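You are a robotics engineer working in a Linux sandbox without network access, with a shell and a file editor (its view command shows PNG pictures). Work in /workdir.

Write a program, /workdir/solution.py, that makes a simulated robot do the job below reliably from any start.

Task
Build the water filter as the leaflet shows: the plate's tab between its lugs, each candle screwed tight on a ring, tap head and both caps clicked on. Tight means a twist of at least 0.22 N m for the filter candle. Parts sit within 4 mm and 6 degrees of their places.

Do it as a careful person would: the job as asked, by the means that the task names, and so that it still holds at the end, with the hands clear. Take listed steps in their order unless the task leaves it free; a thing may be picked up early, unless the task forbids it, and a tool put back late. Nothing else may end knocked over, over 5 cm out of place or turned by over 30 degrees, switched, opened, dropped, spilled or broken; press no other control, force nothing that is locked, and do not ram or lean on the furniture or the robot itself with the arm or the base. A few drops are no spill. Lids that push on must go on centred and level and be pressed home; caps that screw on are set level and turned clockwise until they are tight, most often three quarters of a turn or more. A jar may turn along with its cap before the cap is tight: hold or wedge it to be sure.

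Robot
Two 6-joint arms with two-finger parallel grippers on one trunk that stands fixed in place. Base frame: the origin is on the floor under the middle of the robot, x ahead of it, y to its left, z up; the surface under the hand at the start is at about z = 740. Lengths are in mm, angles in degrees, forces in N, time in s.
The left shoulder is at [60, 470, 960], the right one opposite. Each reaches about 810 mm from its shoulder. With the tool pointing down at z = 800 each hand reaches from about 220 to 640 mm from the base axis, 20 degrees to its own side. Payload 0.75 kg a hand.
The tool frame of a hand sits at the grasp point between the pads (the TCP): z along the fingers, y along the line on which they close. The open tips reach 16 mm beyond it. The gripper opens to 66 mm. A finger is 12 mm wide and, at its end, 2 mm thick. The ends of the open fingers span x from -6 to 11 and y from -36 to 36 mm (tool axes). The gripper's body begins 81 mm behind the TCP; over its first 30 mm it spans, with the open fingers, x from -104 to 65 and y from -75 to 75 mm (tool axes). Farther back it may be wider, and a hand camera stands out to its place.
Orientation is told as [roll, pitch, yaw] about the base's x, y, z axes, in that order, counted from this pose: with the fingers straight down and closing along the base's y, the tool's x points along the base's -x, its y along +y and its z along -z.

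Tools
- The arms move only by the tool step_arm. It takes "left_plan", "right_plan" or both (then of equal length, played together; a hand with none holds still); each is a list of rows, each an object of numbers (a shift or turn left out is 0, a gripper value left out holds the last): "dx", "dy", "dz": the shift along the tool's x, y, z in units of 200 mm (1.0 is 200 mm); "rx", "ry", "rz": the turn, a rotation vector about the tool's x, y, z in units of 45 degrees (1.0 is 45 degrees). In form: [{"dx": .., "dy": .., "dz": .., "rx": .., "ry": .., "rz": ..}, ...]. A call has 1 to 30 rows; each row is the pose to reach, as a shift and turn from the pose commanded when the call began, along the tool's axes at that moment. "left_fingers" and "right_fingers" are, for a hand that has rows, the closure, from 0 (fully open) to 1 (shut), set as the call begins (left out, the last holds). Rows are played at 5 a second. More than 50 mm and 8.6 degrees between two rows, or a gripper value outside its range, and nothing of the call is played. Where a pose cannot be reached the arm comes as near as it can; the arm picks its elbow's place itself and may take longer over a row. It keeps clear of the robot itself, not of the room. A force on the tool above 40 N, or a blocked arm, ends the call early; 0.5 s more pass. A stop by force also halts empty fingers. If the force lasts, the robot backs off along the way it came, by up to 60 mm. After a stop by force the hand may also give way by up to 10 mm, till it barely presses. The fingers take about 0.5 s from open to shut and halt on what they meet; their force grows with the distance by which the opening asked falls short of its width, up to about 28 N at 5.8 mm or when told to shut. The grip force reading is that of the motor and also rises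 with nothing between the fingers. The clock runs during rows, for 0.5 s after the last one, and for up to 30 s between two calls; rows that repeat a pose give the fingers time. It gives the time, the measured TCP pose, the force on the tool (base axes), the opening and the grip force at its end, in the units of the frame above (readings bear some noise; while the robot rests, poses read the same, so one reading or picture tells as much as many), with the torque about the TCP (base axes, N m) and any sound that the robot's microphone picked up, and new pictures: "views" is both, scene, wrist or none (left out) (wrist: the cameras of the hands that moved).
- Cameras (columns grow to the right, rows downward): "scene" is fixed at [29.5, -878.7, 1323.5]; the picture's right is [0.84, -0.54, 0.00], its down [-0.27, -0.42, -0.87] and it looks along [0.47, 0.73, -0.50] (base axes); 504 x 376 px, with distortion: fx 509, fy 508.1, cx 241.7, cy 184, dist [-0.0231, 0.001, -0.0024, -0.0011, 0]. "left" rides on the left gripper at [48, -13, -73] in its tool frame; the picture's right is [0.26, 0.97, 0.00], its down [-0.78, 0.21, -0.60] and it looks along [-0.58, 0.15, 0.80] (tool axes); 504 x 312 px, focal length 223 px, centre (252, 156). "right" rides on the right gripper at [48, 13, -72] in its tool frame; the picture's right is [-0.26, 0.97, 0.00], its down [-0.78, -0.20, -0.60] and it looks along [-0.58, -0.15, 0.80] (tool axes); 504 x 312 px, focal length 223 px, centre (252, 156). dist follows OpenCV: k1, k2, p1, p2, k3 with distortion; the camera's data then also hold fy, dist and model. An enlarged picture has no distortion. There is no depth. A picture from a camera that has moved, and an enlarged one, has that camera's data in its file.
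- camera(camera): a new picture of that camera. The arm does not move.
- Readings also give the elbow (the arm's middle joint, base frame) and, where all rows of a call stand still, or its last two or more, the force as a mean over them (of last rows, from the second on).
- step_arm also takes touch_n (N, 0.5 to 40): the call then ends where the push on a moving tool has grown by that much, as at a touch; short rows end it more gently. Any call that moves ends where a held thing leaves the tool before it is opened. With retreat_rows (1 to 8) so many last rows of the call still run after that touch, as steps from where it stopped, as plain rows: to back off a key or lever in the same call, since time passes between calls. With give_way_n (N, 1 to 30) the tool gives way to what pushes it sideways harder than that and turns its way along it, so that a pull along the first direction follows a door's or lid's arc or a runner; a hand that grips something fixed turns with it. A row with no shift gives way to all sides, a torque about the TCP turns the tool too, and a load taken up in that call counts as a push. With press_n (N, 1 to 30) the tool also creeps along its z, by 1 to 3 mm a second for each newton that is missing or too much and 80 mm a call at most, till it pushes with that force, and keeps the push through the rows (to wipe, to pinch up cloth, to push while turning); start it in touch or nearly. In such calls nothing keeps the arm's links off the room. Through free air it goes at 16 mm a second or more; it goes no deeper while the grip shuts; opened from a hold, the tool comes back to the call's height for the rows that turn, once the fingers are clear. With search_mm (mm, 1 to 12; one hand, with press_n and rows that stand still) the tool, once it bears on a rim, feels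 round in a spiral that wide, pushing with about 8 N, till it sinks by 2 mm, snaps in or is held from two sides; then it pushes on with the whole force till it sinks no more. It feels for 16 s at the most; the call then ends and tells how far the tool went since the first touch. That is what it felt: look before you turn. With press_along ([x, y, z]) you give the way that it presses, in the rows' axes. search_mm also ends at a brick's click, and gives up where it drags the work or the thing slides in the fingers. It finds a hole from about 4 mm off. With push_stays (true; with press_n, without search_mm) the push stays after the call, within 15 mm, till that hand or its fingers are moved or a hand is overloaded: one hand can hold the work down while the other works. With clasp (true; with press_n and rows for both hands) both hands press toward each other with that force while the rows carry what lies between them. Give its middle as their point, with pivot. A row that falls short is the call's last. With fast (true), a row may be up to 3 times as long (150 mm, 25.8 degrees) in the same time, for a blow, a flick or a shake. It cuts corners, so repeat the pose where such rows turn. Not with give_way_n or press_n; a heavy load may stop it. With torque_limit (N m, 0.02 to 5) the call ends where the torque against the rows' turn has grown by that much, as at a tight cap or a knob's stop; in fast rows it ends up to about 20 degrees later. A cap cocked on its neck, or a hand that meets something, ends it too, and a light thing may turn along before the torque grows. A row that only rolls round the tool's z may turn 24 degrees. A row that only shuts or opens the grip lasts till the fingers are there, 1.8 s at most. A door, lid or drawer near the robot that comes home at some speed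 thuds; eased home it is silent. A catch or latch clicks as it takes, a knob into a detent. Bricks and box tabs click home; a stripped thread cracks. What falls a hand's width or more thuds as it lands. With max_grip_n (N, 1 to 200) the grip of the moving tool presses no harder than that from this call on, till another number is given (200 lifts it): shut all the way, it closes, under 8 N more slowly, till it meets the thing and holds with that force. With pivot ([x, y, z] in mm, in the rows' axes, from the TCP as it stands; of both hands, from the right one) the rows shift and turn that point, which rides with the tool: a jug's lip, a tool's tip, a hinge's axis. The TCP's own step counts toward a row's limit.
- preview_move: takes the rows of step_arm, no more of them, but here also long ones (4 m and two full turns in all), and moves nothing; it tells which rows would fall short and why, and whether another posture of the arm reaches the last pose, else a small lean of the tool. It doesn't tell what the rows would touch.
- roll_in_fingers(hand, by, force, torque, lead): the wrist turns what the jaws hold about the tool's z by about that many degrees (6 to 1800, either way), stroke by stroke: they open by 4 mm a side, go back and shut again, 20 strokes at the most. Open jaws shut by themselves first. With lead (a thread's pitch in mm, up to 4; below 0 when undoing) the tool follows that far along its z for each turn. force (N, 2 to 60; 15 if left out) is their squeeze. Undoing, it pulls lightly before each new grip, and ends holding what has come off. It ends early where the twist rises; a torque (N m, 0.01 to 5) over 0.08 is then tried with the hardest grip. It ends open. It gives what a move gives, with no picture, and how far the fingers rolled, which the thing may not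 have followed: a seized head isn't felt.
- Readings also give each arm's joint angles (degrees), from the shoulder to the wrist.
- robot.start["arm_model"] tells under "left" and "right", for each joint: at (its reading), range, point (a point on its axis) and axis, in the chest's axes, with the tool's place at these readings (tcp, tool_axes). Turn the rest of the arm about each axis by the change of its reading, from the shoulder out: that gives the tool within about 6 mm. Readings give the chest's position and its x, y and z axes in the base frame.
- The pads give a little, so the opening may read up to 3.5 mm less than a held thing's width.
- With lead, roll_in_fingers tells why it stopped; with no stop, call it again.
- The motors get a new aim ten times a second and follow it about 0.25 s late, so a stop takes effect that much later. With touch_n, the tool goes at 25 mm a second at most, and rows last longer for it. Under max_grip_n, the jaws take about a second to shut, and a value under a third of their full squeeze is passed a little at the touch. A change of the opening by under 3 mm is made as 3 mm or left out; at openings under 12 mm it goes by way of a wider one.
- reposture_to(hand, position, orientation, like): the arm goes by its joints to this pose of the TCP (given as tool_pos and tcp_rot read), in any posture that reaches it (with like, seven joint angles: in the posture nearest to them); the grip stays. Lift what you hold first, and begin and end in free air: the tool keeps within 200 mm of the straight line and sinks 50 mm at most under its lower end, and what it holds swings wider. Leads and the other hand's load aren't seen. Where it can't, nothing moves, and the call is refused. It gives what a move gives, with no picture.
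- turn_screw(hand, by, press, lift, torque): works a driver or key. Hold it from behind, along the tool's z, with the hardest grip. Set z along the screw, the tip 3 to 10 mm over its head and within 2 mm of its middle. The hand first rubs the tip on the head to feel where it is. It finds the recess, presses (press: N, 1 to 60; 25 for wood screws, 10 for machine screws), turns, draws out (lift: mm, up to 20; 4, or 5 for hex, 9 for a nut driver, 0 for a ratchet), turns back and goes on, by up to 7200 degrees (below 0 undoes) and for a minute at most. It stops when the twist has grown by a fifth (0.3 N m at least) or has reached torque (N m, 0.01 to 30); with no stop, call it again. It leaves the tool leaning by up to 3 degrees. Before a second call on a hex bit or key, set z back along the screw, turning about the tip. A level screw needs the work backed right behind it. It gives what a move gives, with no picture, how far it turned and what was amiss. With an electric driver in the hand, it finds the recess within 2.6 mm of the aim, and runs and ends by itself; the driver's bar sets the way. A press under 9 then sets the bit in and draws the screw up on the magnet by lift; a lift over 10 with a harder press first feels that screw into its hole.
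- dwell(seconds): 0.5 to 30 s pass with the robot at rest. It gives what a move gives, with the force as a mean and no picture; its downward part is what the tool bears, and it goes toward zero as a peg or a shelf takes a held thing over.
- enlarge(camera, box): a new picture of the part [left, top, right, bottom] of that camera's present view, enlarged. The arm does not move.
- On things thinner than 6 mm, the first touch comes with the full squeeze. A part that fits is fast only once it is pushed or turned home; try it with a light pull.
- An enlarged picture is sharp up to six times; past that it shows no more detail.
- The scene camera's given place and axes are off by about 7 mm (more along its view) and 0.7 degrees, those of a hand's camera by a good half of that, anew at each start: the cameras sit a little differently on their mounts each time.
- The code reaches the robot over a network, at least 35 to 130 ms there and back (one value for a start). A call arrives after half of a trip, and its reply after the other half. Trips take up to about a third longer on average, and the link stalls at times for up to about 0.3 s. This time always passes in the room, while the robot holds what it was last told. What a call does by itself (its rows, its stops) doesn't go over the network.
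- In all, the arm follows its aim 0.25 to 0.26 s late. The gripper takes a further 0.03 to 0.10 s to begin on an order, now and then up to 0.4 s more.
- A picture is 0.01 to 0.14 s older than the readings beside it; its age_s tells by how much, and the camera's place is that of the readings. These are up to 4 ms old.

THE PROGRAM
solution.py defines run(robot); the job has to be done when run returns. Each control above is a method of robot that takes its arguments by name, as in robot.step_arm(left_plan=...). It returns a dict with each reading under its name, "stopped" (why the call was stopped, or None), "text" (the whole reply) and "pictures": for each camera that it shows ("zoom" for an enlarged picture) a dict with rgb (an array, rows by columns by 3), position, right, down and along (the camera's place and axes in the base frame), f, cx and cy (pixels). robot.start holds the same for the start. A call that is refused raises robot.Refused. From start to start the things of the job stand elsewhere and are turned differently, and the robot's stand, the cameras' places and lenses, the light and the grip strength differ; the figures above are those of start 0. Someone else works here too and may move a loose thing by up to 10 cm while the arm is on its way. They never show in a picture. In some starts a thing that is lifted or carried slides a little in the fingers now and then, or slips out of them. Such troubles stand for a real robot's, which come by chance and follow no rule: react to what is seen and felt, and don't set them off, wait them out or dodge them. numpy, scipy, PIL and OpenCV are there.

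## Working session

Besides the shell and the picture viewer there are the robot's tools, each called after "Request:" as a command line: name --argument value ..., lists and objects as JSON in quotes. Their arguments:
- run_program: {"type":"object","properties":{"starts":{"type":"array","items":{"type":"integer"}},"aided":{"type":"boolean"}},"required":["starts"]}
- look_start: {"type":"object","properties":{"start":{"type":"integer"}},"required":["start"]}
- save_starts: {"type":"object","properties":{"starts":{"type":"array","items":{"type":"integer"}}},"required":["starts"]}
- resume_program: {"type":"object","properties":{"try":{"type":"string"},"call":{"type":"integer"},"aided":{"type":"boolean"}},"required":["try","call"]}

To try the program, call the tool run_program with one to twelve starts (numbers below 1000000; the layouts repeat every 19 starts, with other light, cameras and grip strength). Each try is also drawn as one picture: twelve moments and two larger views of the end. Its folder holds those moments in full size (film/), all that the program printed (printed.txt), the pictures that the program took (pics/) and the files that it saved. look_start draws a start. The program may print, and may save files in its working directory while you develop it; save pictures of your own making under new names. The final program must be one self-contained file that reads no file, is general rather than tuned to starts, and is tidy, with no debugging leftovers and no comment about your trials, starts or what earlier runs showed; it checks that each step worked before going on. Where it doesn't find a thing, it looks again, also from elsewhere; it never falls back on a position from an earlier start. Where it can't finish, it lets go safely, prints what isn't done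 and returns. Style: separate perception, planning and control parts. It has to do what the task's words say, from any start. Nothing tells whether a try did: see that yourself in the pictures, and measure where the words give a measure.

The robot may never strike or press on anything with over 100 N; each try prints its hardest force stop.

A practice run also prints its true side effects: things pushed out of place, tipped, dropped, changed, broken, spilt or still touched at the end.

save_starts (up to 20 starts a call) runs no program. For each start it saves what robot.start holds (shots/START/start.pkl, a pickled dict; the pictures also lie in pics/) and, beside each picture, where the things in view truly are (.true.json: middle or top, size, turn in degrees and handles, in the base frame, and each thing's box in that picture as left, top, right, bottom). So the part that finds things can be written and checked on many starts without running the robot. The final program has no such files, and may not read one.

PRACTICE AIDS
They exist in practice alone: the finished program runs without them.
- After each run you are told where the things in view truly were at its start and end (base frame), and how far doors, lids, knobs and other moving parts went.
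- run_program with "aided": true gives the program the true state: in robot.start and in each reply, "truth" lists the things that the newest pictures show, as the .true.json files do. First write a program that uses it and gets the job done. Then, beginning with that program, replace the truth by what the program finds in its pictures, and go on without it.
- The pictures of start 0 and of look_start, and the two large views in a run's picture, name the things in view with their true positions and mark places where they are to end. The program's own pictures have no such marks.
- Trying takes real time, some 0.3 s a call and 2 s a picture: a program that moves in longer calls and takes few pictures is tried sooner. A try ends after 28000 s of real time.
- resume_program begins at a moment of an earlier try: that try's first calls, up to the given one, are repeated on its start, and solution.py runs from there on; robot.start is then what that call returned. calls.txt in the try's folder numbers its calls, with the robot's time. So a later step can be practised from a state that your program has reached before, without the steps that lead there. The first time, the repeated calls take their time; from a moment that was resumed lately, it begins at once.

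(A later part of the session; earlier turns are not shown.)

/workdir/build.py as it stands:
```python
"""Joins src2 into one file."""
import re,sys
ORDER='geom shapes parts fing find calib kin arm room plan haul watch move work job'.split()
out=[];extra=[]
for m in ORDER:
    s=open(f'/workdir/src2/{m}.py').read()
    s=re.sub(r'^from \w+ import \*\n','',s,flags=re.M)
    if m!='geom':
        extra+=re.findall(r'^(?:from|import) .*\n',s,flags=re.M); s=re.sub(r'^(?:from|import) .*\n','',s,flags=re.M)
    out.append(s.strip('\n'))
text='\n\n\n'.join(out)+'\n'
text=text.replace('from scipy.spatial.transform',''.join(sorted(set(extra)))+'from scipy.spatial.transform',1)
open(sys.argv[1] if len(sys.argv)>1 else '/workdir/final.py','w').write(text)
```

```bash
cd /workdir; cat src2/geom.py src2/fing.py src2/calib.py src2/kin.py
```

```text
"""Builds the gravity water filter shown on the leaflet."""

import contextlib
import copy
import functools
import itertools

import cv2
import numpy as np
from scipy.spatial.transform import Rotation

# =============================================================================
# Geometry. Lengths are in mm, angles in degrees, poses are 4x4 matrices.
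# =============================================================================

UP = np.array([0.0, 0.0, 1.0])
FINGERS_DOWN = np.diag([-1.0, 1.0, -1.0])


class Setback(Exception):
    """A step went wrong in a way that a new look and a new try may mend."""


def vec(*values):
    return np.array(values, float)


def unit(v):
    v = np.asarray(v, float)
    return v / np.maximum(np.linalg.norm(v, axis=-1, keepdims=True), 1e-9)


def norm(v):
    return float(np.linalg.norm(v))


def wrap(angle):
    return (angle + 180.0) % 360.0 - 180.0


def ramp(values, zero, one):
    return np.clip((values - zero) / (one - zero), 0.0, 1.0)


def heading(v):
    return float(np.degrees(np.arctan2(v[1], v[0])))


def bearing(angle):
    return vec(np.cos(np.radians(angle)), np.sin(np.radians(angle)), 0.0)


def rot(rotation_vector):
    return cv2.Rodrigues(np.radians(np.asarray(rotation_vector, float)))[0]


def rot_x(angle):
    return rot([angle, 0.0, 0.0])


def rot_y(angle):
    return rot([0.0, angle, 0.0])


def rot_z(angle):
    return rot([0.0, 0.0, angle])


def rot_log(R):
    if np.trace(R) > 0.0:
        axis = vec(R[2, 1] - R[1, 2], R[0, 2] - R[2, 0], R[1, 0] - R[0, 1])
        return np.degrees(np.arctan2(norm(axis), np.trace(R) - 1.0)) * unit(axis)
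    return np.degrees(Rotation.from_matrix(R).as_rotvec())


def angle_between(a, b):
    return float(np.degrees(np.arccos(np.clip(unit(a) @ unit(b), -1.0, 1.0))))


def rot_between(a, b):
    """The smallest rotation that takes direction a to direction b."""
    return rot(unit(np.cross(a, b)) * angle_between(a, b))


def pose(position=(0.0, 0.0, 0.0), R=None):
    T = np.eye(4)
    T[:3, 3] = position
    if R is not None:
        T[:3, :3] = R
    return T


def inverse(T):
    return pose(-T[:3, :3].T @ T[:3, 3], T[:3, :3].T)


def apply(T, points):
    return np.asarray(points, float) @ T[:3, :3].T + T[:3, 3]


def place_of(T):
    return T[:3, 3].copy()


def axis_of(T):
    return T[:3, 2].copy()


def yaw_of(T):
    return heading(T[:3, 0])


def shifted(T, shift):
    return pose(T[:3, 3] + shift, T[:3, :3])


def turned(T, R, about):
    """Pose T after the rotation R about a point."""
    return pose(about + R @ (T[:3, 3] - about), R @ T[:3, :3])


def nudged(T, step, about):
    """Pose T after a shift and a turn about a point, both along the base axes."""
    return shifted(turned(T, rot(step[3:]), about), step[:3])


def slid(T, like):
    """Pose T after the level shift and the turn about the vertical that bring it nearest to another."""
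    R = like[:3, :3] @ T[:3, :3].T
    return pose([*like[:2, 3], T[2, 3]], rot_z(heading([R[0, 0] + R[1, 1], R[1, 0] - R[0, 1]])) @ T[:3, :3])


def carried(lever):
    """The matrix that carries a small shift and turn over to a point at the end of a lever."""
    M = np.eye(6)
    M[:3, 3:] = np.radians(np.cross(np.eye(3), lever).T)
    return M


def along(T):
    """The matrix that takes a small shift and turn from the axes of a pose to those of the base."""
    return np.kron(np.eye(2), T[:3, :3])


def stiffness_along(T, spread):
    """The information matrix, along the base axes, of a spread that is given along the axes of a pose."""
    return along(T) @ np.diag(np.asarray(spread, float) ** -2.0) @ along(T).T


def difference(A, B):
    """The shift and the turn, along the base axes, that take pose B to pose A."""
    return np.r_[A[:3, 3] - B[:3, 3], rot_log(A[:3, :3] @ B[:3, :3].T)]


def between(A, B, step, turn):
    """Even steps from pose A, which is left out, to pose B."""
    d = difference(B, A)
    count = int(max(norm(d[:3]) / step, norm(d[3:]) / turn)) + 1
    return [pose(A[:3, 3] + d[:3] * k / count, rot(d[3:] * k / count) @ A[:3, :3]) for k in range(1, count)] + [B]


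def tool_axes(azimuth, tilt=0.0):
    """Fingers that lean from straight down towards the azimuth and close level."""
    return rot_z(azimuth) @ rot_y(-tilt) @ FINGERS_DOWN


def circle(radius, z=0.0, count=24):
    a = np.arange(count) * 2.0 * np.pi / count
    return np.c_[radius * np.cos(a), radius * np.sin(a), np.full(count, z)]
from shapes import *


class Fingers:
    """The outline of a gripper's two fingers as its own camera sees them, in the tool frame."""

    centre, size, clear = vec(0.0, 0.0, 0.0), 45.0, False
    OUTLINE = [((-1.2, 0.0, 16.4), (-21.1, 5.4, -40.0), 20), ((-1.2, 0.0, 16.4), (8.9, 0.0, 16.4), 8),
               ((8.9, 1.2, 16.4), (17.4, 18.6, -25.0), 20)]
    SECTIONS = [(16.4, -1.2, 8.9, 0.0, 1.8), (-31.0, -17.5, 18.7, 1.0, 21.5), (-44.0, -22.0, 28.5, 1.5, 26.0),
                (-54.0, -24.0, 31.5, 1.5, 27.0), (-64.0, -22.0, 27.0, 1.5, 25.0)]

    def __init__(self, opening):
        self.opening = opening

    def _placed(self, points, side):
        return (np.asarray(points, float) + [0.0, self.opening / 2, 0.0]) * [1.0, side, 1.0]

    def edges(self, eye, spacing):
        points, tangents = [], []
        for side in (-1.0, 1.0):
            for start, end, count in self.OUTLINE:
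                a, b = self._placed([start, end], side)
                points.append(a + (b - a) * (np.arange(1, count + 1) / (count + 1))[:, None])
                tangents.append(np.tile(unit(b - a), (count, 1)))
        return np.vstack(points), np.vstack(tangents)

    def pieces(self):
        """Convex pieces that together hold both fingers."""
        cuts = [[(x, y, z) for x in (x0, x1) for y in (y0, y1)] for z, x0, x1, y0, y1 in self.SECTIONS]
        return [self._placed(a + b, side) for side in (-1.0, 1.0) for a, b in zip(cuts, cuts[1:])]


def sight_fingers(view, opening):
    """The fit of the fingers in a view whose pose is in the tool frame; None if they don't show."""
    fingers = Fingers(opening)
    stiffness = stiffness_along(view.pose, [3.0, 3.0, 8.0, 0.25, 0.25, 0.25])
    fits = [fit_shape(fingers, guess, view, stiffness, reach=16, prior=pose())
            for depth in (-14.0, -7.0, 0.0, 7.0, 14.0) for guess in slide_search(fingers, pose(view.pose[:3, 2] * depth), view, 12, 2)]
    best = max(fits, key=lambda fit: fit.score)
    return best if best.score > 0.5 else None
from fing import *

# =============================================================================
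# Perception: calibrating the arms while measuring the parts
# =============================================================================

# An arm's errors: six joint offsets, the shift and the tilt of its base, the shift and the turn of its camera.
ERROR_SPREAD = vec(1, 1, 1, 1.5, 2.5, 3.5, 6, 4, 3, 0.6, 0.6, 2.5, 2.5, 5.5, 0.3, 0.3, 0.3)
SHAPE_ERROR = vec(0.45, 0.45, 0.45, 0.15, 0.15, 0.15)
FINGER_ERROR = vec(0.4, 0.4, 0.4, 0.8, 0.8, 0.8)


def weight_of(fit, error):
    return np.linalg.inv(np.linalg.inv(fit.information) + np.diag(error ** 2))


class Stay:
    """A shape's stay at one place: the pose expected there, its sightings and the pose that fits them all."""

    def __init__(self, shape, T, spread):
        self.middle = pose(shape.centre)
        self.pose = self.expected = T
        self.spread, self.sightings = np.array(spread, float), []


class Calibration:
    """One least-squares problem for the errors of both arms and the poses of all that they have seen."""

    def __init__(self, arms):
        self.arms, self.stays = list(arms), []
        self.solve()

    def add(self, arm, stay, fit):
        if stay not in self.stays:
            self.stays.append(stay)
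        stay.sightings.append((arm, arm.joints, arm.linkage.jacobian(arm.joints), fit.seen, weight_of(fit, SHAPE_ERROR)))
        self.solve()

    def forget(self, arm):
        for stay in self.stays:
            stay.sightings = [sighting for sighting in stay.sightings if sighting[0] is not arm]
        self.solve()

    def _terms(self):
        """Each term of the problem: its unknowns, its Jacobian, its weight and its miss."""
        count = len(ERROR_SPREAD)
        own = {arm: k * count + np.arange(count) for k, arm in enumerate(self.arms)}
        for arm in self.arms:
            yield own[arm], np.eye(count), np.diag(ERROR_SPREAD ** -2.0), arm.errors
            if arm.finger_fit is not None:
                seen = arm.mount @ arm.finger_fit.seen
                jacobian = carried(place_of(seen) - place_of(arm.mount)) @ along(arm.mount)
                yield own[arm][-6:], jacobian, weight_of(arm.finger_fit, FINGER_ERROR), difference(seen, pose())
        for k, stay in enumerate(self.stays):
            unknowns = len(self.arms) * count + 6 * k + np.arange(6)
            middle = stay.pose @ stay.middle
            yield unknowns, np.eye(6), np.diag(stay.spread ** -2.0), difference(middle, stay.expected @ stay.middle)
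            for arm, joints, by_joints, in_camera, weight in stay.sightings:
                tool = arm.linkage.forward(joints)
                seen = tool @ arm.mount @ in_camera
                levers = place_of(seen) - [place_of(tool), arm.linkage.shoulder, place_of(tool @ arm.mount)]
                jacobian = np.hstack([carried(levers[0]) @ by_joints, carried(levers[1])[:, :5],
                                      carried(levers[2]) @ along(tool @ arm.mount), -np.eye(6)])
                miss = difference(seen, middle)
                yield np.r_[own[arm], unknowns], jacobian, weight / np.sqrt(1.0 + miss @ weight @ miss / 12.0), miss

    def solve(self, rounds=3):
        first = len(self.arms) * len(ERROR_SPREAD)
        for _ in range(rounds):
            information, pull = np.zeros((first + 6 * len(self.stays),) * 2), np.zeros(first + 6 * len(self.stays))
            for unknowns, jacobian, weight, miss in self._terms():
                information[np.ix_(unknowns, unknowns)] += jacobian.T @ weight @ jacobian
                pull[unknowns] -= jacobian.T @ weight @ miss
            step = np.linalg.solve(information, pull)
            for arm, change in zip(self.arms, step[:first].reshape(len(self.arms), -1)):
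                arm.correct(arm.errors + change)
            for stay, change in zip(self.stays, step[first:].reshape(-1, 6)):
                stay.pose = nudged(stay.pose, change, place_of(stay.pose @ stay.middle))
from geom import *

TOOL_IN_WRIST = np.array([[0.0, 0.0, 1.0], [0.0, 1.0, 0.0], [-1.0, 0.0, 0.0]])
JOINTS = [0, 1, 3, 4, 5, 6]


class Linkage:
    """Forward and inverse kinematics of one arm, sized from the robot's arm model.

    The joints are waist, shoulder, elbow, forearm twist, wrist bend and wrist roll, as they are read.
    offsets and base tell how the true arm differs from its readings.
    """

    def __init__(self, model, chest):
        points = np.array(model["point"], float)
        self.mirror = float(np.sign(model["axis"][0][2]))
        self.shoulder = points[1] + chest
        self.limits = np.array(model["range"], float)[JOINTS]
        upper = points[3] - points[1]
        self.upper, self.fore = norm(upper), norm(points[5] - points[3])
        self.hand = norm(np.array(model["tcp"]) - points[5])
        ahead = upper @ bearing(self.mirror * model["at"][0])
        self.crook = np.degrees(np.arctan2(ahead, upper[2])) - model["at"][1]
        self.offsets, self.base = np.zeros(6), pose(self.shoulder)

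    def chain(self, q):
        """The elbow, the wrist and the tool's pose at these joint angles."""
        q = q + self.offsets
        waist = self.base[:3, :3] @ rot_z(self.mirror * q[0])
        elbow = self.base[:3, 3] + waist @ rot_y(q[1] + self.crook)[:, 2] * self.upper
        R = waist @ rot_y(q[1] + q[2] - 90.0)
        wrist = elbow + R[:, 0] * self.fore
        R = R @ rot_x(self.mirror * q[3]) @ rot_y(q[4]) @ rot_x(self.mirror * q[5])
        return elbow, wrist, pose(wrist + R[:, 0] * self.hand, R @ TOOL_IN_WRIST)

    def forward(self, q):
        return self.chain(q)[2]

    def jacobian(self, q):
        """The TCP's shift and the tool's turn for a degree of each joint."""
        T = self.forward(q)
        return np.array([difference(self.forward(q + step), T) for step in np.eye(6) * 0.01]).T / 0.01

    def inverse(self, T):
        """Joint angles with the elbow up and the wrist bent down; None if the arm is too short."""
        T = inverse(self.base) @ T
        to_wrist = T[:3, 3] - T[:3, 2] * self.hand
        span = norm(to_wrist)
        if not abs(self.upper - self.fore) + 1.0 < span < self.upper + self.fore:
            return None
        slant = np.degrees(np.arctan2(norm(to_wrist[:2]), to_wrist[2]))
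        at_shoulder = np.degrees(np.arccos((self.upper ** 2 + span ** 2 - self.fore ** 2) / (2 * self.upper * span)))
        at_wrist = np.degrees(np.arccos((self.fore ** 2 + span ** 2 - self.upper ** 2) / (2 * self.fore * span)))
        waist, lift = heading(to_wrist), slant - at_shoulder - self.crook
        W = (rot_z(waist) @ rot_y(slant + at_wrist - 90.0)).T @ T[:3, :3] @ TOOL_IN_WRIST.T
        twist, bend, roll = np.degrees([np.arctan2(W[1, 0], -W[2, 0]), np.arccos(np.clip(W[0, 0], -1, 1)),
                                        np.arctan2(W[0, 1], W[0, 2])])
        m = self.mirror
        return vec(m * waist, lift, slant + at_wrist - lift, m * twist, bend, m * roll) - self.offsets

    def levers(self, q):
        """How far (m) the elbow lies out from the shoulder, the wrist from the elbow and the TCP from the wrist."""
        elbow, wrist, tool = self.chain(q)
        return np.diff([self.shoulder, elbow, wrist, place_of(tool)], axis=0) @ bearing(self.mirror * q[0]) / 1000.0
```

```bash
cd /workdir; cat src2/find.py; python3 build.py /tmp/final.py; awk 'length>130' /tmp/final.py | wc -l; awk 'length>125' /tmp/final.py | wc -l; awk 'length>120' /tmp/final.py | wc -l; wc /tmp/final.py
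```

```text
from parts import *

# =============================================================================
# Perception: telling a part by its edges and colours, and searching pictures for it
# =============================================================================

PLAIN = 0.13  # the mean of an edge map where there is nothing in particular
TILTED = (8.0, 22.0)  # about how far a wide and a narrow part lean when they hang over the board's edge
TILE = 90.0  # over this width a shape keeps its outline well enough


def likeness(colours, name):
    """How well each colour goes with a name, from 0 to 1, under any of the usual lights."""
    red, green, blue = colours.T
    light, cool, warm = colours.mean(1), (blue - red) / (blue + red + 20.0), (red - green) / (red + green + 20.0)
    if name == "blue":
        return ramp(cool, 0.08, 0.18)
    if name == "red":
        return ramp(warm, 0.12, 0.2)
    if name in ("white", "beige"):
        return ramp(light, *((70.0, 115.0) if name == "white" else (110.0, 160.0))) * ramp(np.abs(cool), 0.28, 0.17)
    if name == "grey":
        return ramp(light, 55.0, 90.0) * ramp(np.abs(cool), 0.17, 0.1)
    return ramp(np.abs(cool), 0.4, 0.22)


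def colour_match(shape, T, view):
    """How well the view has the shape's colours where its faces would show."""
    outline = view.project(apply(T, shape.hull))
    low, high = np.maximum(outline.min(0), 0.0), np.minimum(outline.max(0), [view.width, view.height])
    pixels = np.stack(np.meshgrid(*np.linspace(low, high, 26).T), -1).reshape(-1, 2)
    eye, rays = apply(inverse(T), view.eye), view.rays(pixels) @ T[:3, :3]
    depths, faces = shape.cast(eye, rays)
    shown = (faces >= 0) & view.shows(pixels)
    shown[shown] = view.sees(apply(T, eye + rays[shown] * depths[shown, None]))
    colours, names = view.colours(pixels), np.where(shown, shape.face_colours[faces], "")
    named = [(name, names == name) for name in set(names) - {""}]
    matches = [(likeness(colours[where], name).mean(), min(where.sum(), 30)) for name, where in named]
    return 1.0 if shape.clear or not matches else float(np.average([m[0] for m in matches], weights=[m[1] for m in matches]))


def best_fit(shape, guesses, view, slack, spread, pivot=None, reach=0.0):
    """The best fit within some slack (mm) of any of the guesses; its score counts edges and colours.

    reach (mm) is how far single edges may still be off when the shape as a whole has been slid into place.
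    """
    keep = 3 if len(guesses) < 4 else 1
    pixels = float(np.clip(reach * view.f / view.depth(apply(guesses[0], shape.centre)), 6.0, 20.0))
    fits = [fit_shape(shape, T, view, spread, pixels, guess, pivot)
            for guess in guesses for T in slide_search(shape, guess, view, slack, keep) + [guess] * (keep > 1 or slack < 5.0)]
    for fit in fits:
        fit.score *= min(1.0, 0.2 + colour_match(shape, fit.pose, view))
    return max(fits, key=lambda fit: fit.gain)


def tab_score(T, view):
    """How well the view shows the plate's tab at this pose, which is all that tells one third of a turn from the next."""
    view = copy.copy(view)
    view.blockers = view.blockers + [(SHAPES["plate"], T)]
    edges = Edges(TAB, T, view, count=300)
    return edge_equations(edges, T, place_of(T), 2.0)[2] / max(edges.total, 1) * colour_match(TAB, T, view)


def find_board(views, near):
    """The pose of the dark rectangle that stands out best in a map of the table round a point."""
    step, band = 2.0, 5
    xs, ys = np.arange(-450.0, 450.0, step), np.arange(-720.0, 720.0, step)
    points = np.stack([*np.meshgrid(near[0] + xs, near[1] + ys, indexing="ij"), np.full((len(xs), len(ys)), BOARD_TOP)], -1)
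    dark, weight = np.zeros(points.shape[:2]), np.full(points.shape[:2], 1e-6)
    for view in views:
        pixels = view.project(points)
        colours = view.colours(pixels)
        steep = view.shows(pixels) * (view.depth(points) > 30.0) * np.maximum(unit(view.eye - points)[..., 2], 0.0) ** 4
        dark += steep * ramp(colours.max(-1) + 1.5 * np.ptp(colours, axis=-1), 230.0, 150.0)
        weight += steep
    dark = np.where(weight > 1e-4, dark / weight, 0.4).astype(np.float32)
    best = -np.inf, None
    for yaw in np.arange(-20.0, 20.0, 0.25):
        middle = len(ys) / 2, len(xs) / 2
        square = cv2.warpAffine(dark, cv2.getRotationMatrix2D(middle, -yaw, 1.0), dark.shape[::-1])
        inner, whole, outer = (cv2.boxFilter(square, -1, (int(BOARD_HALF[1]) + 1 + grow, int(BOARD_HALF[0]) + 1 + grow),
                                             normalize=False, borderType=cv2.BORDER_CONSTANT) for grow in (-2 * band, 0, 2 * band))
        _, score, _, (column, row) = cv2.minMaxLoc(2.0 * whole - inner - outer + 0.05 * whole)
        T = pose([*near[:2], BOARD_TOP], rot_z(yaw)) @ pose([xs[row], ys[column], 0.0])
        best = max(best, (score, T), key=lambda found: found[0])
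    return best[1]


@functools.lru_cache(maxsize=4000)
def outline_from(shape, direction):
    return shape.edges(shape.centre + unit(direction) * max(350.0, 3.0 * shape.size), shape.size / 6.0)


class Evidence:
    """A view with its edge maps at several scales."""

    def __init__(self, view):
        self.view, self.maps = view, {}

    def worth(self, points):
        """How well the view shows some points."""
        depths = self.view.depth(points)
        return float((self.view.shows(self.view.project(points)) * (depths > 60.0) / np.maximum(depths, 300.0)).mean())

    def votes(self, shape, T, offsets, step):
        """For the shape at pose T, shifted by each offset: how much more response its edges have than a plain top."""
        view = self.view
        points, tangents = outline_from(shape, tuple(np.round(7.0 * unit(apply(inverse(T), view.eye) - shape.centre))))
        points, tangents = apply(T, points), tangents @ T[:3, :3].T
        along_edge = view.project(points + 0.05 * tangents) - view.project(points)
        scale = 2.0 ** np.clip(np.round(np.log2(1.4 * norm(place_of(T) - view.eye) / (step * view.f))), -4, 0)
        if scale not in self.maps:
            self.maps[scale] = direction_maps(view, scale)
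        maps = self.maps[scale]
        bins = np.round(np.arctan2(along_edge[:, 0], -along_edge[:, 1]) / np.pi * len(maps)).astype(int) % len(maps)
        pixels = view.project(points + offsets[:, None])
        shown = view.shows(pixels)
        u, v = (np.where(shown[..., None], pixels, 0.0) * scale).astype(int).transpose(2, 0, 1)
        return ((maps[bins, v, u] - PLAIN) * shown).sum(1)


def turns_of(T, step):
    return [T @ pose(R=rot_z(angle)) for angle in np.arange(0.0, 360.0, step)]


def leaning(shape, lean, step):
    return [rest_pose(shape, np.zeros(3), lean, yaw) for yaw in np.arange(0.0, 360.0, step if lean < 180.0 else 360.0)]


class Sweep:
    """Views of the table, in which parts are looked for one after the other."""

    def __init__(self, views, ground):
        self.evidence, self.ground = [Evidence(view) for view in views], ground

    def explain(self, shape, T):
        """Takes a known thing out of the search."""
        for e in [] if shape.clear else self.evidence:
            e.view.hide(apply(T, shape.hull), 2.0)

    def explain_edges(self, things):
        """Takes only the edges of some things out of the search, as a part may lie on them or close by."""
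        for e in self.evidence:
            e.view.blockers = things
            for shape, T in things:
                e.view.hide_edges(shape, T, 1.5)

    def explain_lines(self, lines):
        for e, (a, b) in itertools.product(self.evidence, lines):
            for piece in np.array_split(np.linspace(a, b, 120), 12):
                e.view.hide(piece, 3.0)

    def _best_views(self, points, count):
        worths = [e.worth(points) for e in self.evidence]
        return [self.evidence[k] for k in np.argsort(worths)[::-1][:count] if worths[k] > 0.0]

    def candidates(self, shape, rests, middle, half, count=1, step=None, views=5, level=None):
        """The best poses, each after its score, for a shape in one of its rests within a rectangle on the table."""
        step = step or float(np.clip(shape.size / 10.0, 2.5, 8.0))
        spots = np.stack(np.meshgrid(*[np.arange(m - h, m + h, step) for m, h in zip(middle, half)], [0.0]), -1)[:, :, 0]
        spots[..., 2] = self.ground(spots) if level is None else level
        scores, side = np.zeros((len(rests),) + spots.shape[:2]), int(TILE / step)
        for row in range(0, spots.shape[0], side):
            for column in range(0, spots.shape[1], side):
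                tile = spots[row:row + side, column:column + side]
                centre = tile.mean((0, 1))
                offsets = tile.reshape(-1, 3) - centre
                for e in self._best_views(centre + (shape.hull[::7] + offsets[::29, None]).reshape(-1, 3), views):
                    votes = [e.votes(shape, shifted(rest, centre), offsets, step) for rest in rests]
                    scores[:, row:row + side, column:column + side] += np.reshape(votes, (-1,) + tile.shape[:2])
        best, found = scores.max(0), []
        for _ in range(count):
            row, column = np.unravel_index(best.argmax(), best.shape)
            found.append((float(best[row, column]), shifted(rests[scores[:, row, column].argmax()], spots[row, column])))
            best[np.linalg.norm(spots - spots[row, column], axis=2) < 0.6 * shape.size + 6.0] = -np.inf
        return found

    def tumbles(self, kind, shape, middle, half, count):
        """The likeliest poses of a part that has fallen and may lean on anything."""
        step = max(550.0 / shape.size, 8.0)
        leans = np.arange(step, 50.0 if kind in DECKS else 91.0, step)
        rests = [T for lean in leans for T in leaning(shape, lean, step / bearing(lean)[1])]
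        for score, T in self.candidates(shape, rests, middle, half, count, max(shape.size / 10.0, 4.0), 4):
            if kind in KEYED:
                spot = apply(T, shape.centre) * [1.0, 1.0, 0.0]
                T = self.candidates(shape, turns_of(shifted(T, -spot), 8.0), spot, (10.0, 10.0), level=0.0)[0][1]
            if score > 0.0:
                yield [T]

    def proposals(self, kind, shape, middle, half, count, thorough):
        """For each of the likeliest places of a part, the poses that it may have there."""
        upright = [pose()] + ([pose(UP * HOLDERS[kind][1])] if kind in HOLDERS and HOLDERS[kind][1] else [])
        leans = OTHER_RESTS.get(kind, ())
        rests = turns_of(pose(), 90.0) if kind in KEYED else list(upright)
        if leans and (thorough or kind == "candle"):
            rests += leaning(shape, leans[0], 20.0 if shape.size > 40.0 else 40.0)
        for _, T in self.candidates(shape, rests, middle, half, count):
            spot, near = apply(T, shape.centre), (0.3 * min(shape.size, 60.0) + 8.0,) * 2
            groups = [(turns_of(pose(), 8.0) if kind in KEYED else upright, None)]
            groups += [(leaning(shape, lean, 400.0 / shape.size), None) for lean in leans if thorough or lean < 180.0]
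            levels = self.ground(spot + circle(shape.size))
            if kind not in KEYED and np.ptp(levels) > 1.0:
                groups.append((leaning(shape, TILTED[0] if shape.size > 60.0 else TILTED[1], 30.0), levels.min()))
            found = [self.candidates(shape, rests, spot, near, level=level)[0] for rests, level in groups]
            best = max(score for score, _ in found)
            if best > 0.0:
                yield [T for score, T in sorted(found, key=lambda f: -f[0]) if score > 0.7 * best]
12
26
52
  2829  17503 141196 /tmp/final.py
```

```bash
cd /workdir; cat src2/shapes.py
```

```text
from geom import *

# =============================================================================
# Perception: pictures, shapes and their edges
# =============================================================================

EDGE_CONTRAST = 12.0  # the step in grey levels that counts as half an edge
CHANCE = 0.25  # the mean response along edges that are not there, in a busy picture
EDGE_WORTH = 0.2  # neighbouring edge points err together, so each counts for less than one


class View:
    """A picture without distortion, with its camera's pose and what hides parts of it."""

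    def __init__(self, picture, camera_pose=None):
        self.f, self.cx, self.cy = float(picture["f"]), float(picture["cx"]), float(picture["cy"])
        rgb = np.asarray(picture["rgb"], np.uint8)
        if picture.get("dist") is not None:
            lens = np.array([[self.f, 0, self.cx - 0.5], [0, picture.get("fy", self.f), self.cy - 0.5], [0, 0, 1]])
            ideal = lens.copy()
            ideal[1, 1] = self.f
            rgb = cv2.undistort(rgb, lens, np.asarray(picture["dist"], float), None, ideal)
        if camera_pose is None:
            axes = np.c_[picture["right"], picture["down"], picture["along"]]
            camera_pose = pose(picture["position"], Rotation.from_matrix(axes).as_matrix())
        self.rgb, self.pose = rgb, camera_pose
        self.height, self.width = rgb.shape[:2]
        self.hidden = np.zeros(rgb.shape[:2], np.uint8)
        self.blockers = []
        self.smooth = cv2.GaussianBlur(rgb.astype(np.float32), (0, 0), 0.7)

    @property
    def eye(self):
        return self.pose[:3, 3]

    def depth(self, points):
        return (np.asarray(points, float) - self.eye) @ self.pose[:3, 2]

    def project(self, points):
        local = (np.asarray(points, float) - self.eye) @ self.pose[:3, :3]
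        return self.f * local[..., :2] / np.maximum(local[..., 2:], 1.0) + [self.cx, self.cy]

    def rays(self, pixels):
        flat = (np.asarray(pixels, float) - [self.cx, self.cy]) / self.f
        return np.concatenate([flat, np.ones_like(flat[..., :1])], -1) @ self.pose[:3, :3].T

    def on_level(self, pixels, z):
        rays = self.rays(pixels)
        return self.eye + rays * ((z - self.eye[2]) / np.minimum(rays[..., 2], -1e-3))[..., None]

    def within(self, pixels, border):
        u, v = pixels[..., 0], pixels[..., 1]
        return (u > border) & (u < self.width - border) & (v > border) & (v < self.height - border)

    def shows(self, pixels, border=3):
        rows, columns = np.clip(pixels[..., 1], 0, self.height - 1), np.clip(pixels[..., 0], 0, self.width - 1)
        return self.within(pixels, border) & (self.hidden[rows.astype(int), columns.astype(int)] == 0)

    def sees(self, points):
        """Which points no other known thing stands in front of."""
        free = np.ones(len(points), bool)
        for shape, T in self.blockers:
            to_local = inverse(T)
            eye = apply(to_local, self.eye)
            rays = apply(to_local, points) - eye
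            near = np.linalg.norm(np.cross(unit(rays), shape.centre - eye), axis=1) < shape.size
            if near.any():
                free[near] &= (1.0 - shape.cast(eye, rays[near])[0]) * np.linalg.norm(rays[near], axis=1) < 2.0
        return free

    def colours(self, pixels):
        grid = np.atleast_3d(pixels.reshape(len(pixels), -1, 2) - 0.5).astype(np.float32)
        found = cv2.remap(self.smooth, grid[..., 0], grid[..., 1], cv2.INTER_LINEAR, borderMode=cv2.BORDER_REPLICATE)
        return found.reshape(pixels.shape[:-1] + (3,))

    def box_round(self, points, margin):
        """The box of the view's own proportions that holds the points; None if that is about the whole view."""
        size = vec(self.width, self.height)
        pixels = np.clip(self.project(points), 0.0, size)
        border = margin * self.f / max(float(np.median(self.depth(points))), 30.0)
        low, high = pixels.min(0) - border, pixels.max(0) + border
        share = max(((high - low) / size).max(), 1.0 / 6.0)
        if share > 0.9:
            return None
        corner = np.clip((low + high - size * share) / 2, 0.0, size * (1.0 - share))
        return np.r_[corner, corner + size * share]

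    def hide_edges(self, shape, T, margin):
        """Masks the lines that a known thing draws in the view, lest they be taken for another's."""
        if self.depth(apply(T, shape.centre)) > 20.0:
            radius = margin * self.f / self.depth(apply(T, shape.centre))
            for pixel in Edges(shape, T, self, count=4.0 * shape.size / margin).in_picture(T)[0]:
                cv2.circle(self.hidden, tuple(pixel.astype(int).tolist()), int(radius + 1.5), 1, -1)

    def hide(self, points, margin=1.0):
        """Marks the convex hull of these points as hiding what lies behind it."""
        points = points[self.depth(points) > 3.0]
        if len(points) < 3:
            return
        hull = cv2.convexHull(np.clip(self.project(points), -2e4, 2e4).astype(np.int32))
        cv2.fillConvexPoly(self.hidden, hull, 1)
        thickness = int(2 * margin * self.f / np.median(self.depth(points)))
        cv2.polylines(self.hidden, [hull], True, 1, int(np.clip(thickness, 1, 100)))


def creases(profile):
    """The corners of a profile that are sharp enough to show as a line."""
    corners = np.array(profile, float)
    slopes = [heading(step) for step in np.diff(corners, axis=0)]
    bends = [90.0] + [abs(wrap(b - a)) for a, b in zip(slopes, slopes[1:])] + [90.0]
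    return [tuple(corner) for corner, bend in zip(corners, bends) if bend > 22.0 and corner[0] > 0]


class Shape:
    """A part's surface, made of upright bodies of revolution and boxes.

    A lathe is (colour, (x, y) of its axis, profile of (radius, z) corners);
    a box is (colour, lowest corner, highest corner).
    """

    def __init__(self, lathes=(), boxes=(), clear=False):
        self.lathes, self.boxes, self.clear = lathes, boxes, clear
        bands = [(x, y, *a, *b) for _, (x, y), profile in lathes for a, b in zip(profile, profile[1:])]
        self.bands = np.array(bands, float).reshape(-1, 6)
        self.rings = np.array(sorted({(x, y, *corner) for _, (x, y), profile in lathes for corner in creases(profile)}), float)
        self.face_colours = np.array([c for c, _, profile in lathes for _ in profile[1:]] + [b[0] for b in boxes] + [""])
        corners = np.array([(i, j, k) for i in (0, 1) for j in (0, 1) for k in (0, 1)])
        pairs = [(a, b) for a in range(8) for b in range(a) if np.abs(corners[a] - corners[b]).sum() == 1]
        solids = [np.where(corners, high, low).astype(float) for _, low, high in boxes]
        self.lines = np.array([(s[a], s[b]) for s in solids for a, b in pairs], float).reshape(-1, 2, 3)
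        self.hull = np.vstack([circle(r, z, 16) + [x, y, 0] for _, (x, y), profile in lathes for r, z in profile] + solids)
        self.centre = vec(0.0, 0.0, (self.hull[:, 2].min() + self.hull[:, 2].max()) / 2)
        self.size = float(np.linalg.norm(self.hull - self.centre, axis=1).max())
        self.skin = self._skin(max(8.0, self.size / 6))

    def _skin(self, spacing):
        points = [self.lines.reshape(-1, 3), self.lines.mean(1)]
        for x, y, r0, z0, r1, z1 in self.bands:
            for share in np.linspace(0.0, 1.0, int(np.hypot(r1 - r0, z1 - z0) / spacing) + 2):
                r, z = r0 + share * (r1 - r0), z0 + share * (z1 - z0)
                points.append(circle(r, z, int(2 * np.pi * r / spacing) + 1) + [x, y, 0])
        points = np.vstack(points)
        return points[np.unique(np.round(points / spacing * 1.5), axis=0, return_index=True)[1]]

    def distance(self, points):
        """How far each point is from the surface."""
        x, y, r0, z0, r1, z1 = self.bands.T[:, None, :]
        r, z = np.hypot(points[:, :1] - x, points[:, 1:2] - y) - r0, points[:, 2:] - z0
        share = np.clip((r * (r1 - r0) + z * (z1 - z0)) / ((r1 - r0) ** 2 + (z1 - z0) ** 2), 0.0, 1.0)
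        nearest = np.hypot(r - share * (r1 - r0), z - share * (z1 - z0)).min(1, initial=np.inf)
        for _, low, high in self.boxes:
            nearest = np.minimum(nearest, np.linalg.norm(points - np.clip(points, low, high), axis=1))
        return nearest

    def cast(self, origin, rays):
        """For each ray the share of its length at which it first meets a face, and that face's number."""
        x, y, r0, z0, r1, z1 = self.bands.T[:, None, :]
        dx, dy, dz = rays.T[:, :, None]
        ox, oy, oz = origin[0] - x, origin[1] - y, origin[2]
        flat = np.abs(z1 - z0) < 1e-6
        with np.errstate(all="ignore"):
            slope = (r1 - r0) / np.where(flat, 1.0, z1 - z0)
            reach = r0 + slope * (oz - z0)
            a = dx * dx + dy * dy - (slope * dz) ** 2
            b = ox * dx + oy * dy - reach * slope * dz
            root = np.sqrt(b * b - a * (ox * ox + oy * oy - reach * reach))
            shares = np.full(a.shape, np.inf)
            for t in ((-b - root) / a, (-b + root) / a):
                z = oz + t * dz
                shares = np.where(((z - z0) * (z - z1) <= 0) & (t > 0) & (t < shares), t, shares)
            t = (z0 - oz) / dz
            r = np.hypot(ox + t * dx, oy + t * dy)
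            shares = np.where(flat, np.where(((r - r0) * (r - r1) <= 0) & (t > 0), t, np.inf), shares)
            for _, low, high in self.boxes:
                t0, t1 = (low - origin) / rays, (high - origin) / rays
                near, far = np.minimum(t0, t1).max(1), np.maximum(t0, t1).min(1)
                shares = np.c_[shares, np.where((near <= far) & (near > 0), near, np.inf)]
        first = shares.min(1)
        return first, np.where(np.isfinite(first), shares.argmin(1), -1)

    def edges(self, eye, spacing):
        """Points and tangents of the creases and outlines that can be seen from the eye."""
        points, tangents = [], []

        def add_line(a, b):
            count = int(round(norm(b - a) / spacing))
            if count:
                points.append(a + (b - a) * ((np.arange(count) + 0.5) / count)[:, None])
                tangents.append(np.tile(unit(b - a), (count, 1)))

        for x, y, r, z in self.rings:
            around = circle(1.0, 0.0, int(np.clip(2 * np.pi * r / spacing, 8, 160)))
            points.append(around * r + [x, y, z])
            tangents.append(np.c_[-around[:, 1], around[:, 0], around[:, 2]])
        for x, y, r0, z0, r1, z1 in self.bands:
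            if abs(z1 - z0) > 1e-6:
                away = eye - [x, y, 0]
                cosine = (r0 + (r1 - r0) / (z1 - z0) * (eye[2] - z0)) / max(norm(away[:2]), 1e-6)
                for side in (-1, 1) if abs(cosine) < 1 else ():
                    out = bearing(heading(away) + side * np.degrees(np.arccos(cosine)))
                    add_line(out * (r0 + 0.02) + [x, y, z0], out * (r1 + 0.02) + [x, y, z1])
        for a, b in self.lines:
            add_line(a, b)
        points, tangents = np.vstack(points), np.vstack(tangents)
        if self.clear:
            return points, tangents
        rays = points - eye
        seen = (1.0 - self.cast(eye, rays)[0]) * np.linalg.norm(rays, axis=1) < 0.3
        return points[seen], tangents[seen]


def joined(placed):
    """One shape made of several, each given with its upright pose in the frame of the whole."""
    lathes = [(colour, apply(T, [*axis, 0.0])[:2], [(r, z + T[2, 3]) for r, z in profile])
              for shape, T in placed for colour, axis, profile in shape.lathes if not shape.clear]
    return Shape(lathes, [(colour, low + place_of(T), high + place_of(T)) for shape, T in placed for colour, low, high in shape.boxes])


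class Edges:
    """The edge points of a shape that one view shows, in the shape's own frame."""

    def __init__(self, shape, T, view, count=None):
        self.view, count = view, count or (150 if shape.clear else 60)
        eye = apply(inverse(T), view.eye)
        pixel = max(view.depth(apply(T, shape.centre)), 20.0) / view.f
        spacing = max(min(shape.size, 200 * pixel) * 2 * np.pi / count, 2.0 * pixel)
        self.points, self.tangents = shape.edges(eye, spacing)
        self.total = len(self.points)
        pixels, normals = self.in_picture(T)
        keep = view.shows(pixels + 2 * normals) & view.shows(pixels - 2 * normals) & (view.depth(apply(T, self.points)) > 10)
        keep &= view.sees(apply(T, self.points))
        self.points, self.tangents = self.points[keep], self.tangents[keep]

    def in_picture(self, T):
        pixels = self.view.project(apply(T, self.points))
        along = unit(self.view.project(apply(T, self.points + 0.05 * self.tangents)) - pixels)
        return pixels, np.c_[-along[:, 1], along[:, 0]]

    def responses(self, T, reach):
        """How much of an edge the picture has at each step along each point's normal."""
        pixels, normals = self.in_picture(T)
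        steps = np.arange(-reach - 2, reach + 3, dtype=float)
        along = np.c_[normals[:, 1], -normals[:, 0]][:, None]
        spots = pixels[:, None] + steps[None, :, None] * normals[:, None]
        left, middle, right = (self.view.colours(spots + k * along) for k in (-1.0, 0.0, 1.0))
        across = np.linalg.norm((left + middle + right)[:, 2:] - (left + middle + right)[:, :-2], axis=2) / 3
        lengthwise = np.linalg.norm(right - left, axis=2)[:, 1:-1]
        before, here, after = across[:, :-2], across[:, 1:-1], across[:, 2:]
        peak = (here >= before) & (here > after) & self.view.shows(spots[:, 2:-2], 1)
        offsets = steps[2:-2] + np.where(peak, 0.5 * (after - before) / np.maximum(2 * here - before - after, 1e-3), 0)
        aligned = here ** 2 / (here ** 2 + (3.0 * lengthwise[:, 1:-1]) ** 2 + 1e-6)
        return pixels, normals, offsets, peak * aligned * here ** 2 / (here ** 2 + EDGE_CONTRAST ** 2)


class Fit:
    """A fitted pose, the mean response along its edges, and how many and what share of them are in view.

    For the calibration it also holds what the picture alone tells: the pose of the shape's
    middle in the camera's frame, and the information matrix of that pose along the base axes.
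    """

    def __init__(self, T, score, count, share, seen, information):
        self.pose, self.score, self.count, self.share, self.seen, self.information = T, score, count, share, seen, information

    @property
    def gain(self):
        """How much more of the picture's edges the fit explains than chance would."""
        return (self.score - CHANCE) * self.count


def edge_equations(edges, T, pivot, sigma):
    """Normal equations for a shift (mm) and a turn about the pivot (degrees), and the summed response."""
    view = edges.view
    if len(edges.points) < 3:
        return np.zeros((6, 6)), np.zeros(6), 0.0
    pixels, normals, offsets, strength = edges.responses(T, int(np.ceil(2.5 * sigma)))
    weights = strength * np.exp(-0.5 * (offsets / sigma) ** 2)
    total = weights.sum(1)
    miss = (weights * offsets).sum(1) / (total + 1e-6)
    trust = total / (total + 0.25) / (sigma ** 2 + (weights * offsets ** 2).sum(1) / (total + 1e-6) - miss ** 2)
    world = apply(T, edges.points)
    flat = (pixels - [view.cx, view.cy]) / view.f
    pull = np.c_[normals, -(normals * flat).sum(1)] @ view.pose[:3, :3].T * (view.f / view.depth(world))[:, None]
    jacobian = np.c_[pull, np.radians(np.cross(world - pivot, pull))]
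    weighted = jacobian.T * trust * EDGE_WORTH
    return weighted @ jacobian, weighted @ miss, float(weights.max(1).sum())


def fit_shape(shape, start, view, spread, reach=6.0, prior=None, pivot=None):
    """Moves a shape from the start pose till its edges lie on those in the view.

    spread tells how far the pose may be from the prior (the start, if left out), as three shifts of
    the pivot and three turns about it along the base axes, or as a whole information matrix.
    """
    prior = start if prior is None else prior
    pivot = shape.centre if pivot is None else pivot
    stiffness = np.diag(1.0 / np.asarray(spread, float) ** 2) if np.ndim(spread) == 1 else spread
    T, sigma = start, reach / 2.0
    while True:
        edges = Edges(shape, T, view)
        for _ in range(3):
            about = apply(T, pivot)
            information, pull, _ = edge_equations(edges, T, about, max(sigma, 0.8))
            drift = np.r_[about - apply(prior, pivot), rot_log(T[:3, :3] @ prior[:3, :3].T)]
            T = nudged(T, np.linalg.solve(information + stiffness, pull - stiffness @ drift), about)
        if sigma <= 0.8:
            break
        sigma *= 0.62
    middle = T @ pose(shape.centre)
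    information, pull, response = edge_equations(edges, T, place_of(middle), 0.9)
    information += np.diag(1.0 / vec(50, 50, 50, 10, 10, 10) ** 2)
    seen = inverse(view.pose) @ nudged(middle, np.linalg.solve(information, pull), place_of(middle))
    count = len(edges.points)
    return Fit(T, response / max(count, 12), count, count / max(edges.total, 1), seen, information)


def slide_search(shape, T, view, reach, keep=3):
    """Poses, best first, at which the shape's edges match when it is slid across the view by up to reach (mm)."""
    edges = Edges(shape, T, view)
    centre = apply(T, shape.centre)
    if len(edges.points) < 6:
        return [T]
    per_mm = view.f / max(view.depth(centre), 20.0)
    scale = min(1.0, 28.0 / (shape.size * per_mm), 45.0 / (reach * per_mm))
    span = int(np.ceil(reach * per_mm * scale))
    maps = direction_maps(view, scale)
    maps = np.pad(maps, ((0, 0), (span, span), (span, span)), constant_values=CHANCE)
    pixels, normals = edges.in_picture(T)
    bins = np.round(np.arctan2(normals[:, 1], normals[:, 0]) / np.pi * len(maps)).astype(int) % len(maps)
    votes = np.zeros((2 * span + 1, 2 * span + 1), np.float32)
    for k, (u, v) in zip(bins, (pixels * scale).astype(int)):
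        votes += maps[k, v:v + 2 * span + 1, u:u + 2 * span + 1]
    rows, columns = np.nonzero(votes >= cv2.dilate(votes, np.ones((5, 5))))
    best = np.argsort(-votes[rows, columns])[:keep]
    spot = view.project(centre)
    found = []
    for shift in (np.c_[columns, rows][best] - span) / scale:
        found.append(turned(T, rot_between(view.rays(spot), view.rays(spot + shift)), view.eye))
    return found


def direction_maps(view, scale, bins=12):
    """Edge responses of a shrunken view, one map for each direction of the edge's normal."""
    size = (int(np.ceil(view.width * scale)), int(np.ceil(view.height * scale)))
    small = cv2.GaussianBlur(cv2.resize(view.rgb, size, interpolation=cv2.INTER_AREA).astype(np.float32), (0, 0), 0.6)
    gx, gy = cv2.Sobel(small, cv2.CV_32F, 1, 0) / 4, cv2.Sobel(small, cv2.CV_32F, 0, 1) / 4
    xx, xy, yy = (gx * gx).sum(2), (gx * gy).sum(2), (gy * gy).sum(2)
    power = xx + yy + 1e-6
    strength = power / (power + (1.6 * EDGE_CONTRAST) ** 2)
    hidden = cv2.resize(view.hidden, size, interpolation=cv2.INTER_NEAREST) > 0
    maps = []
    for a in np.arange(bins) * np.pi / bins:
        c, s = np.float32(np.cos(a)), np.float32(np.sin(a))
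        aligned = (c * c * xx + 2 * c * s * xy + s * s * yy) / power
        maps.append(np.where(hidden, np.float32(CHANCE), cv2.GaussianBlur(strength * aligned ** 4, (0, 0), 0.6)))
    return np.array(maps)
```

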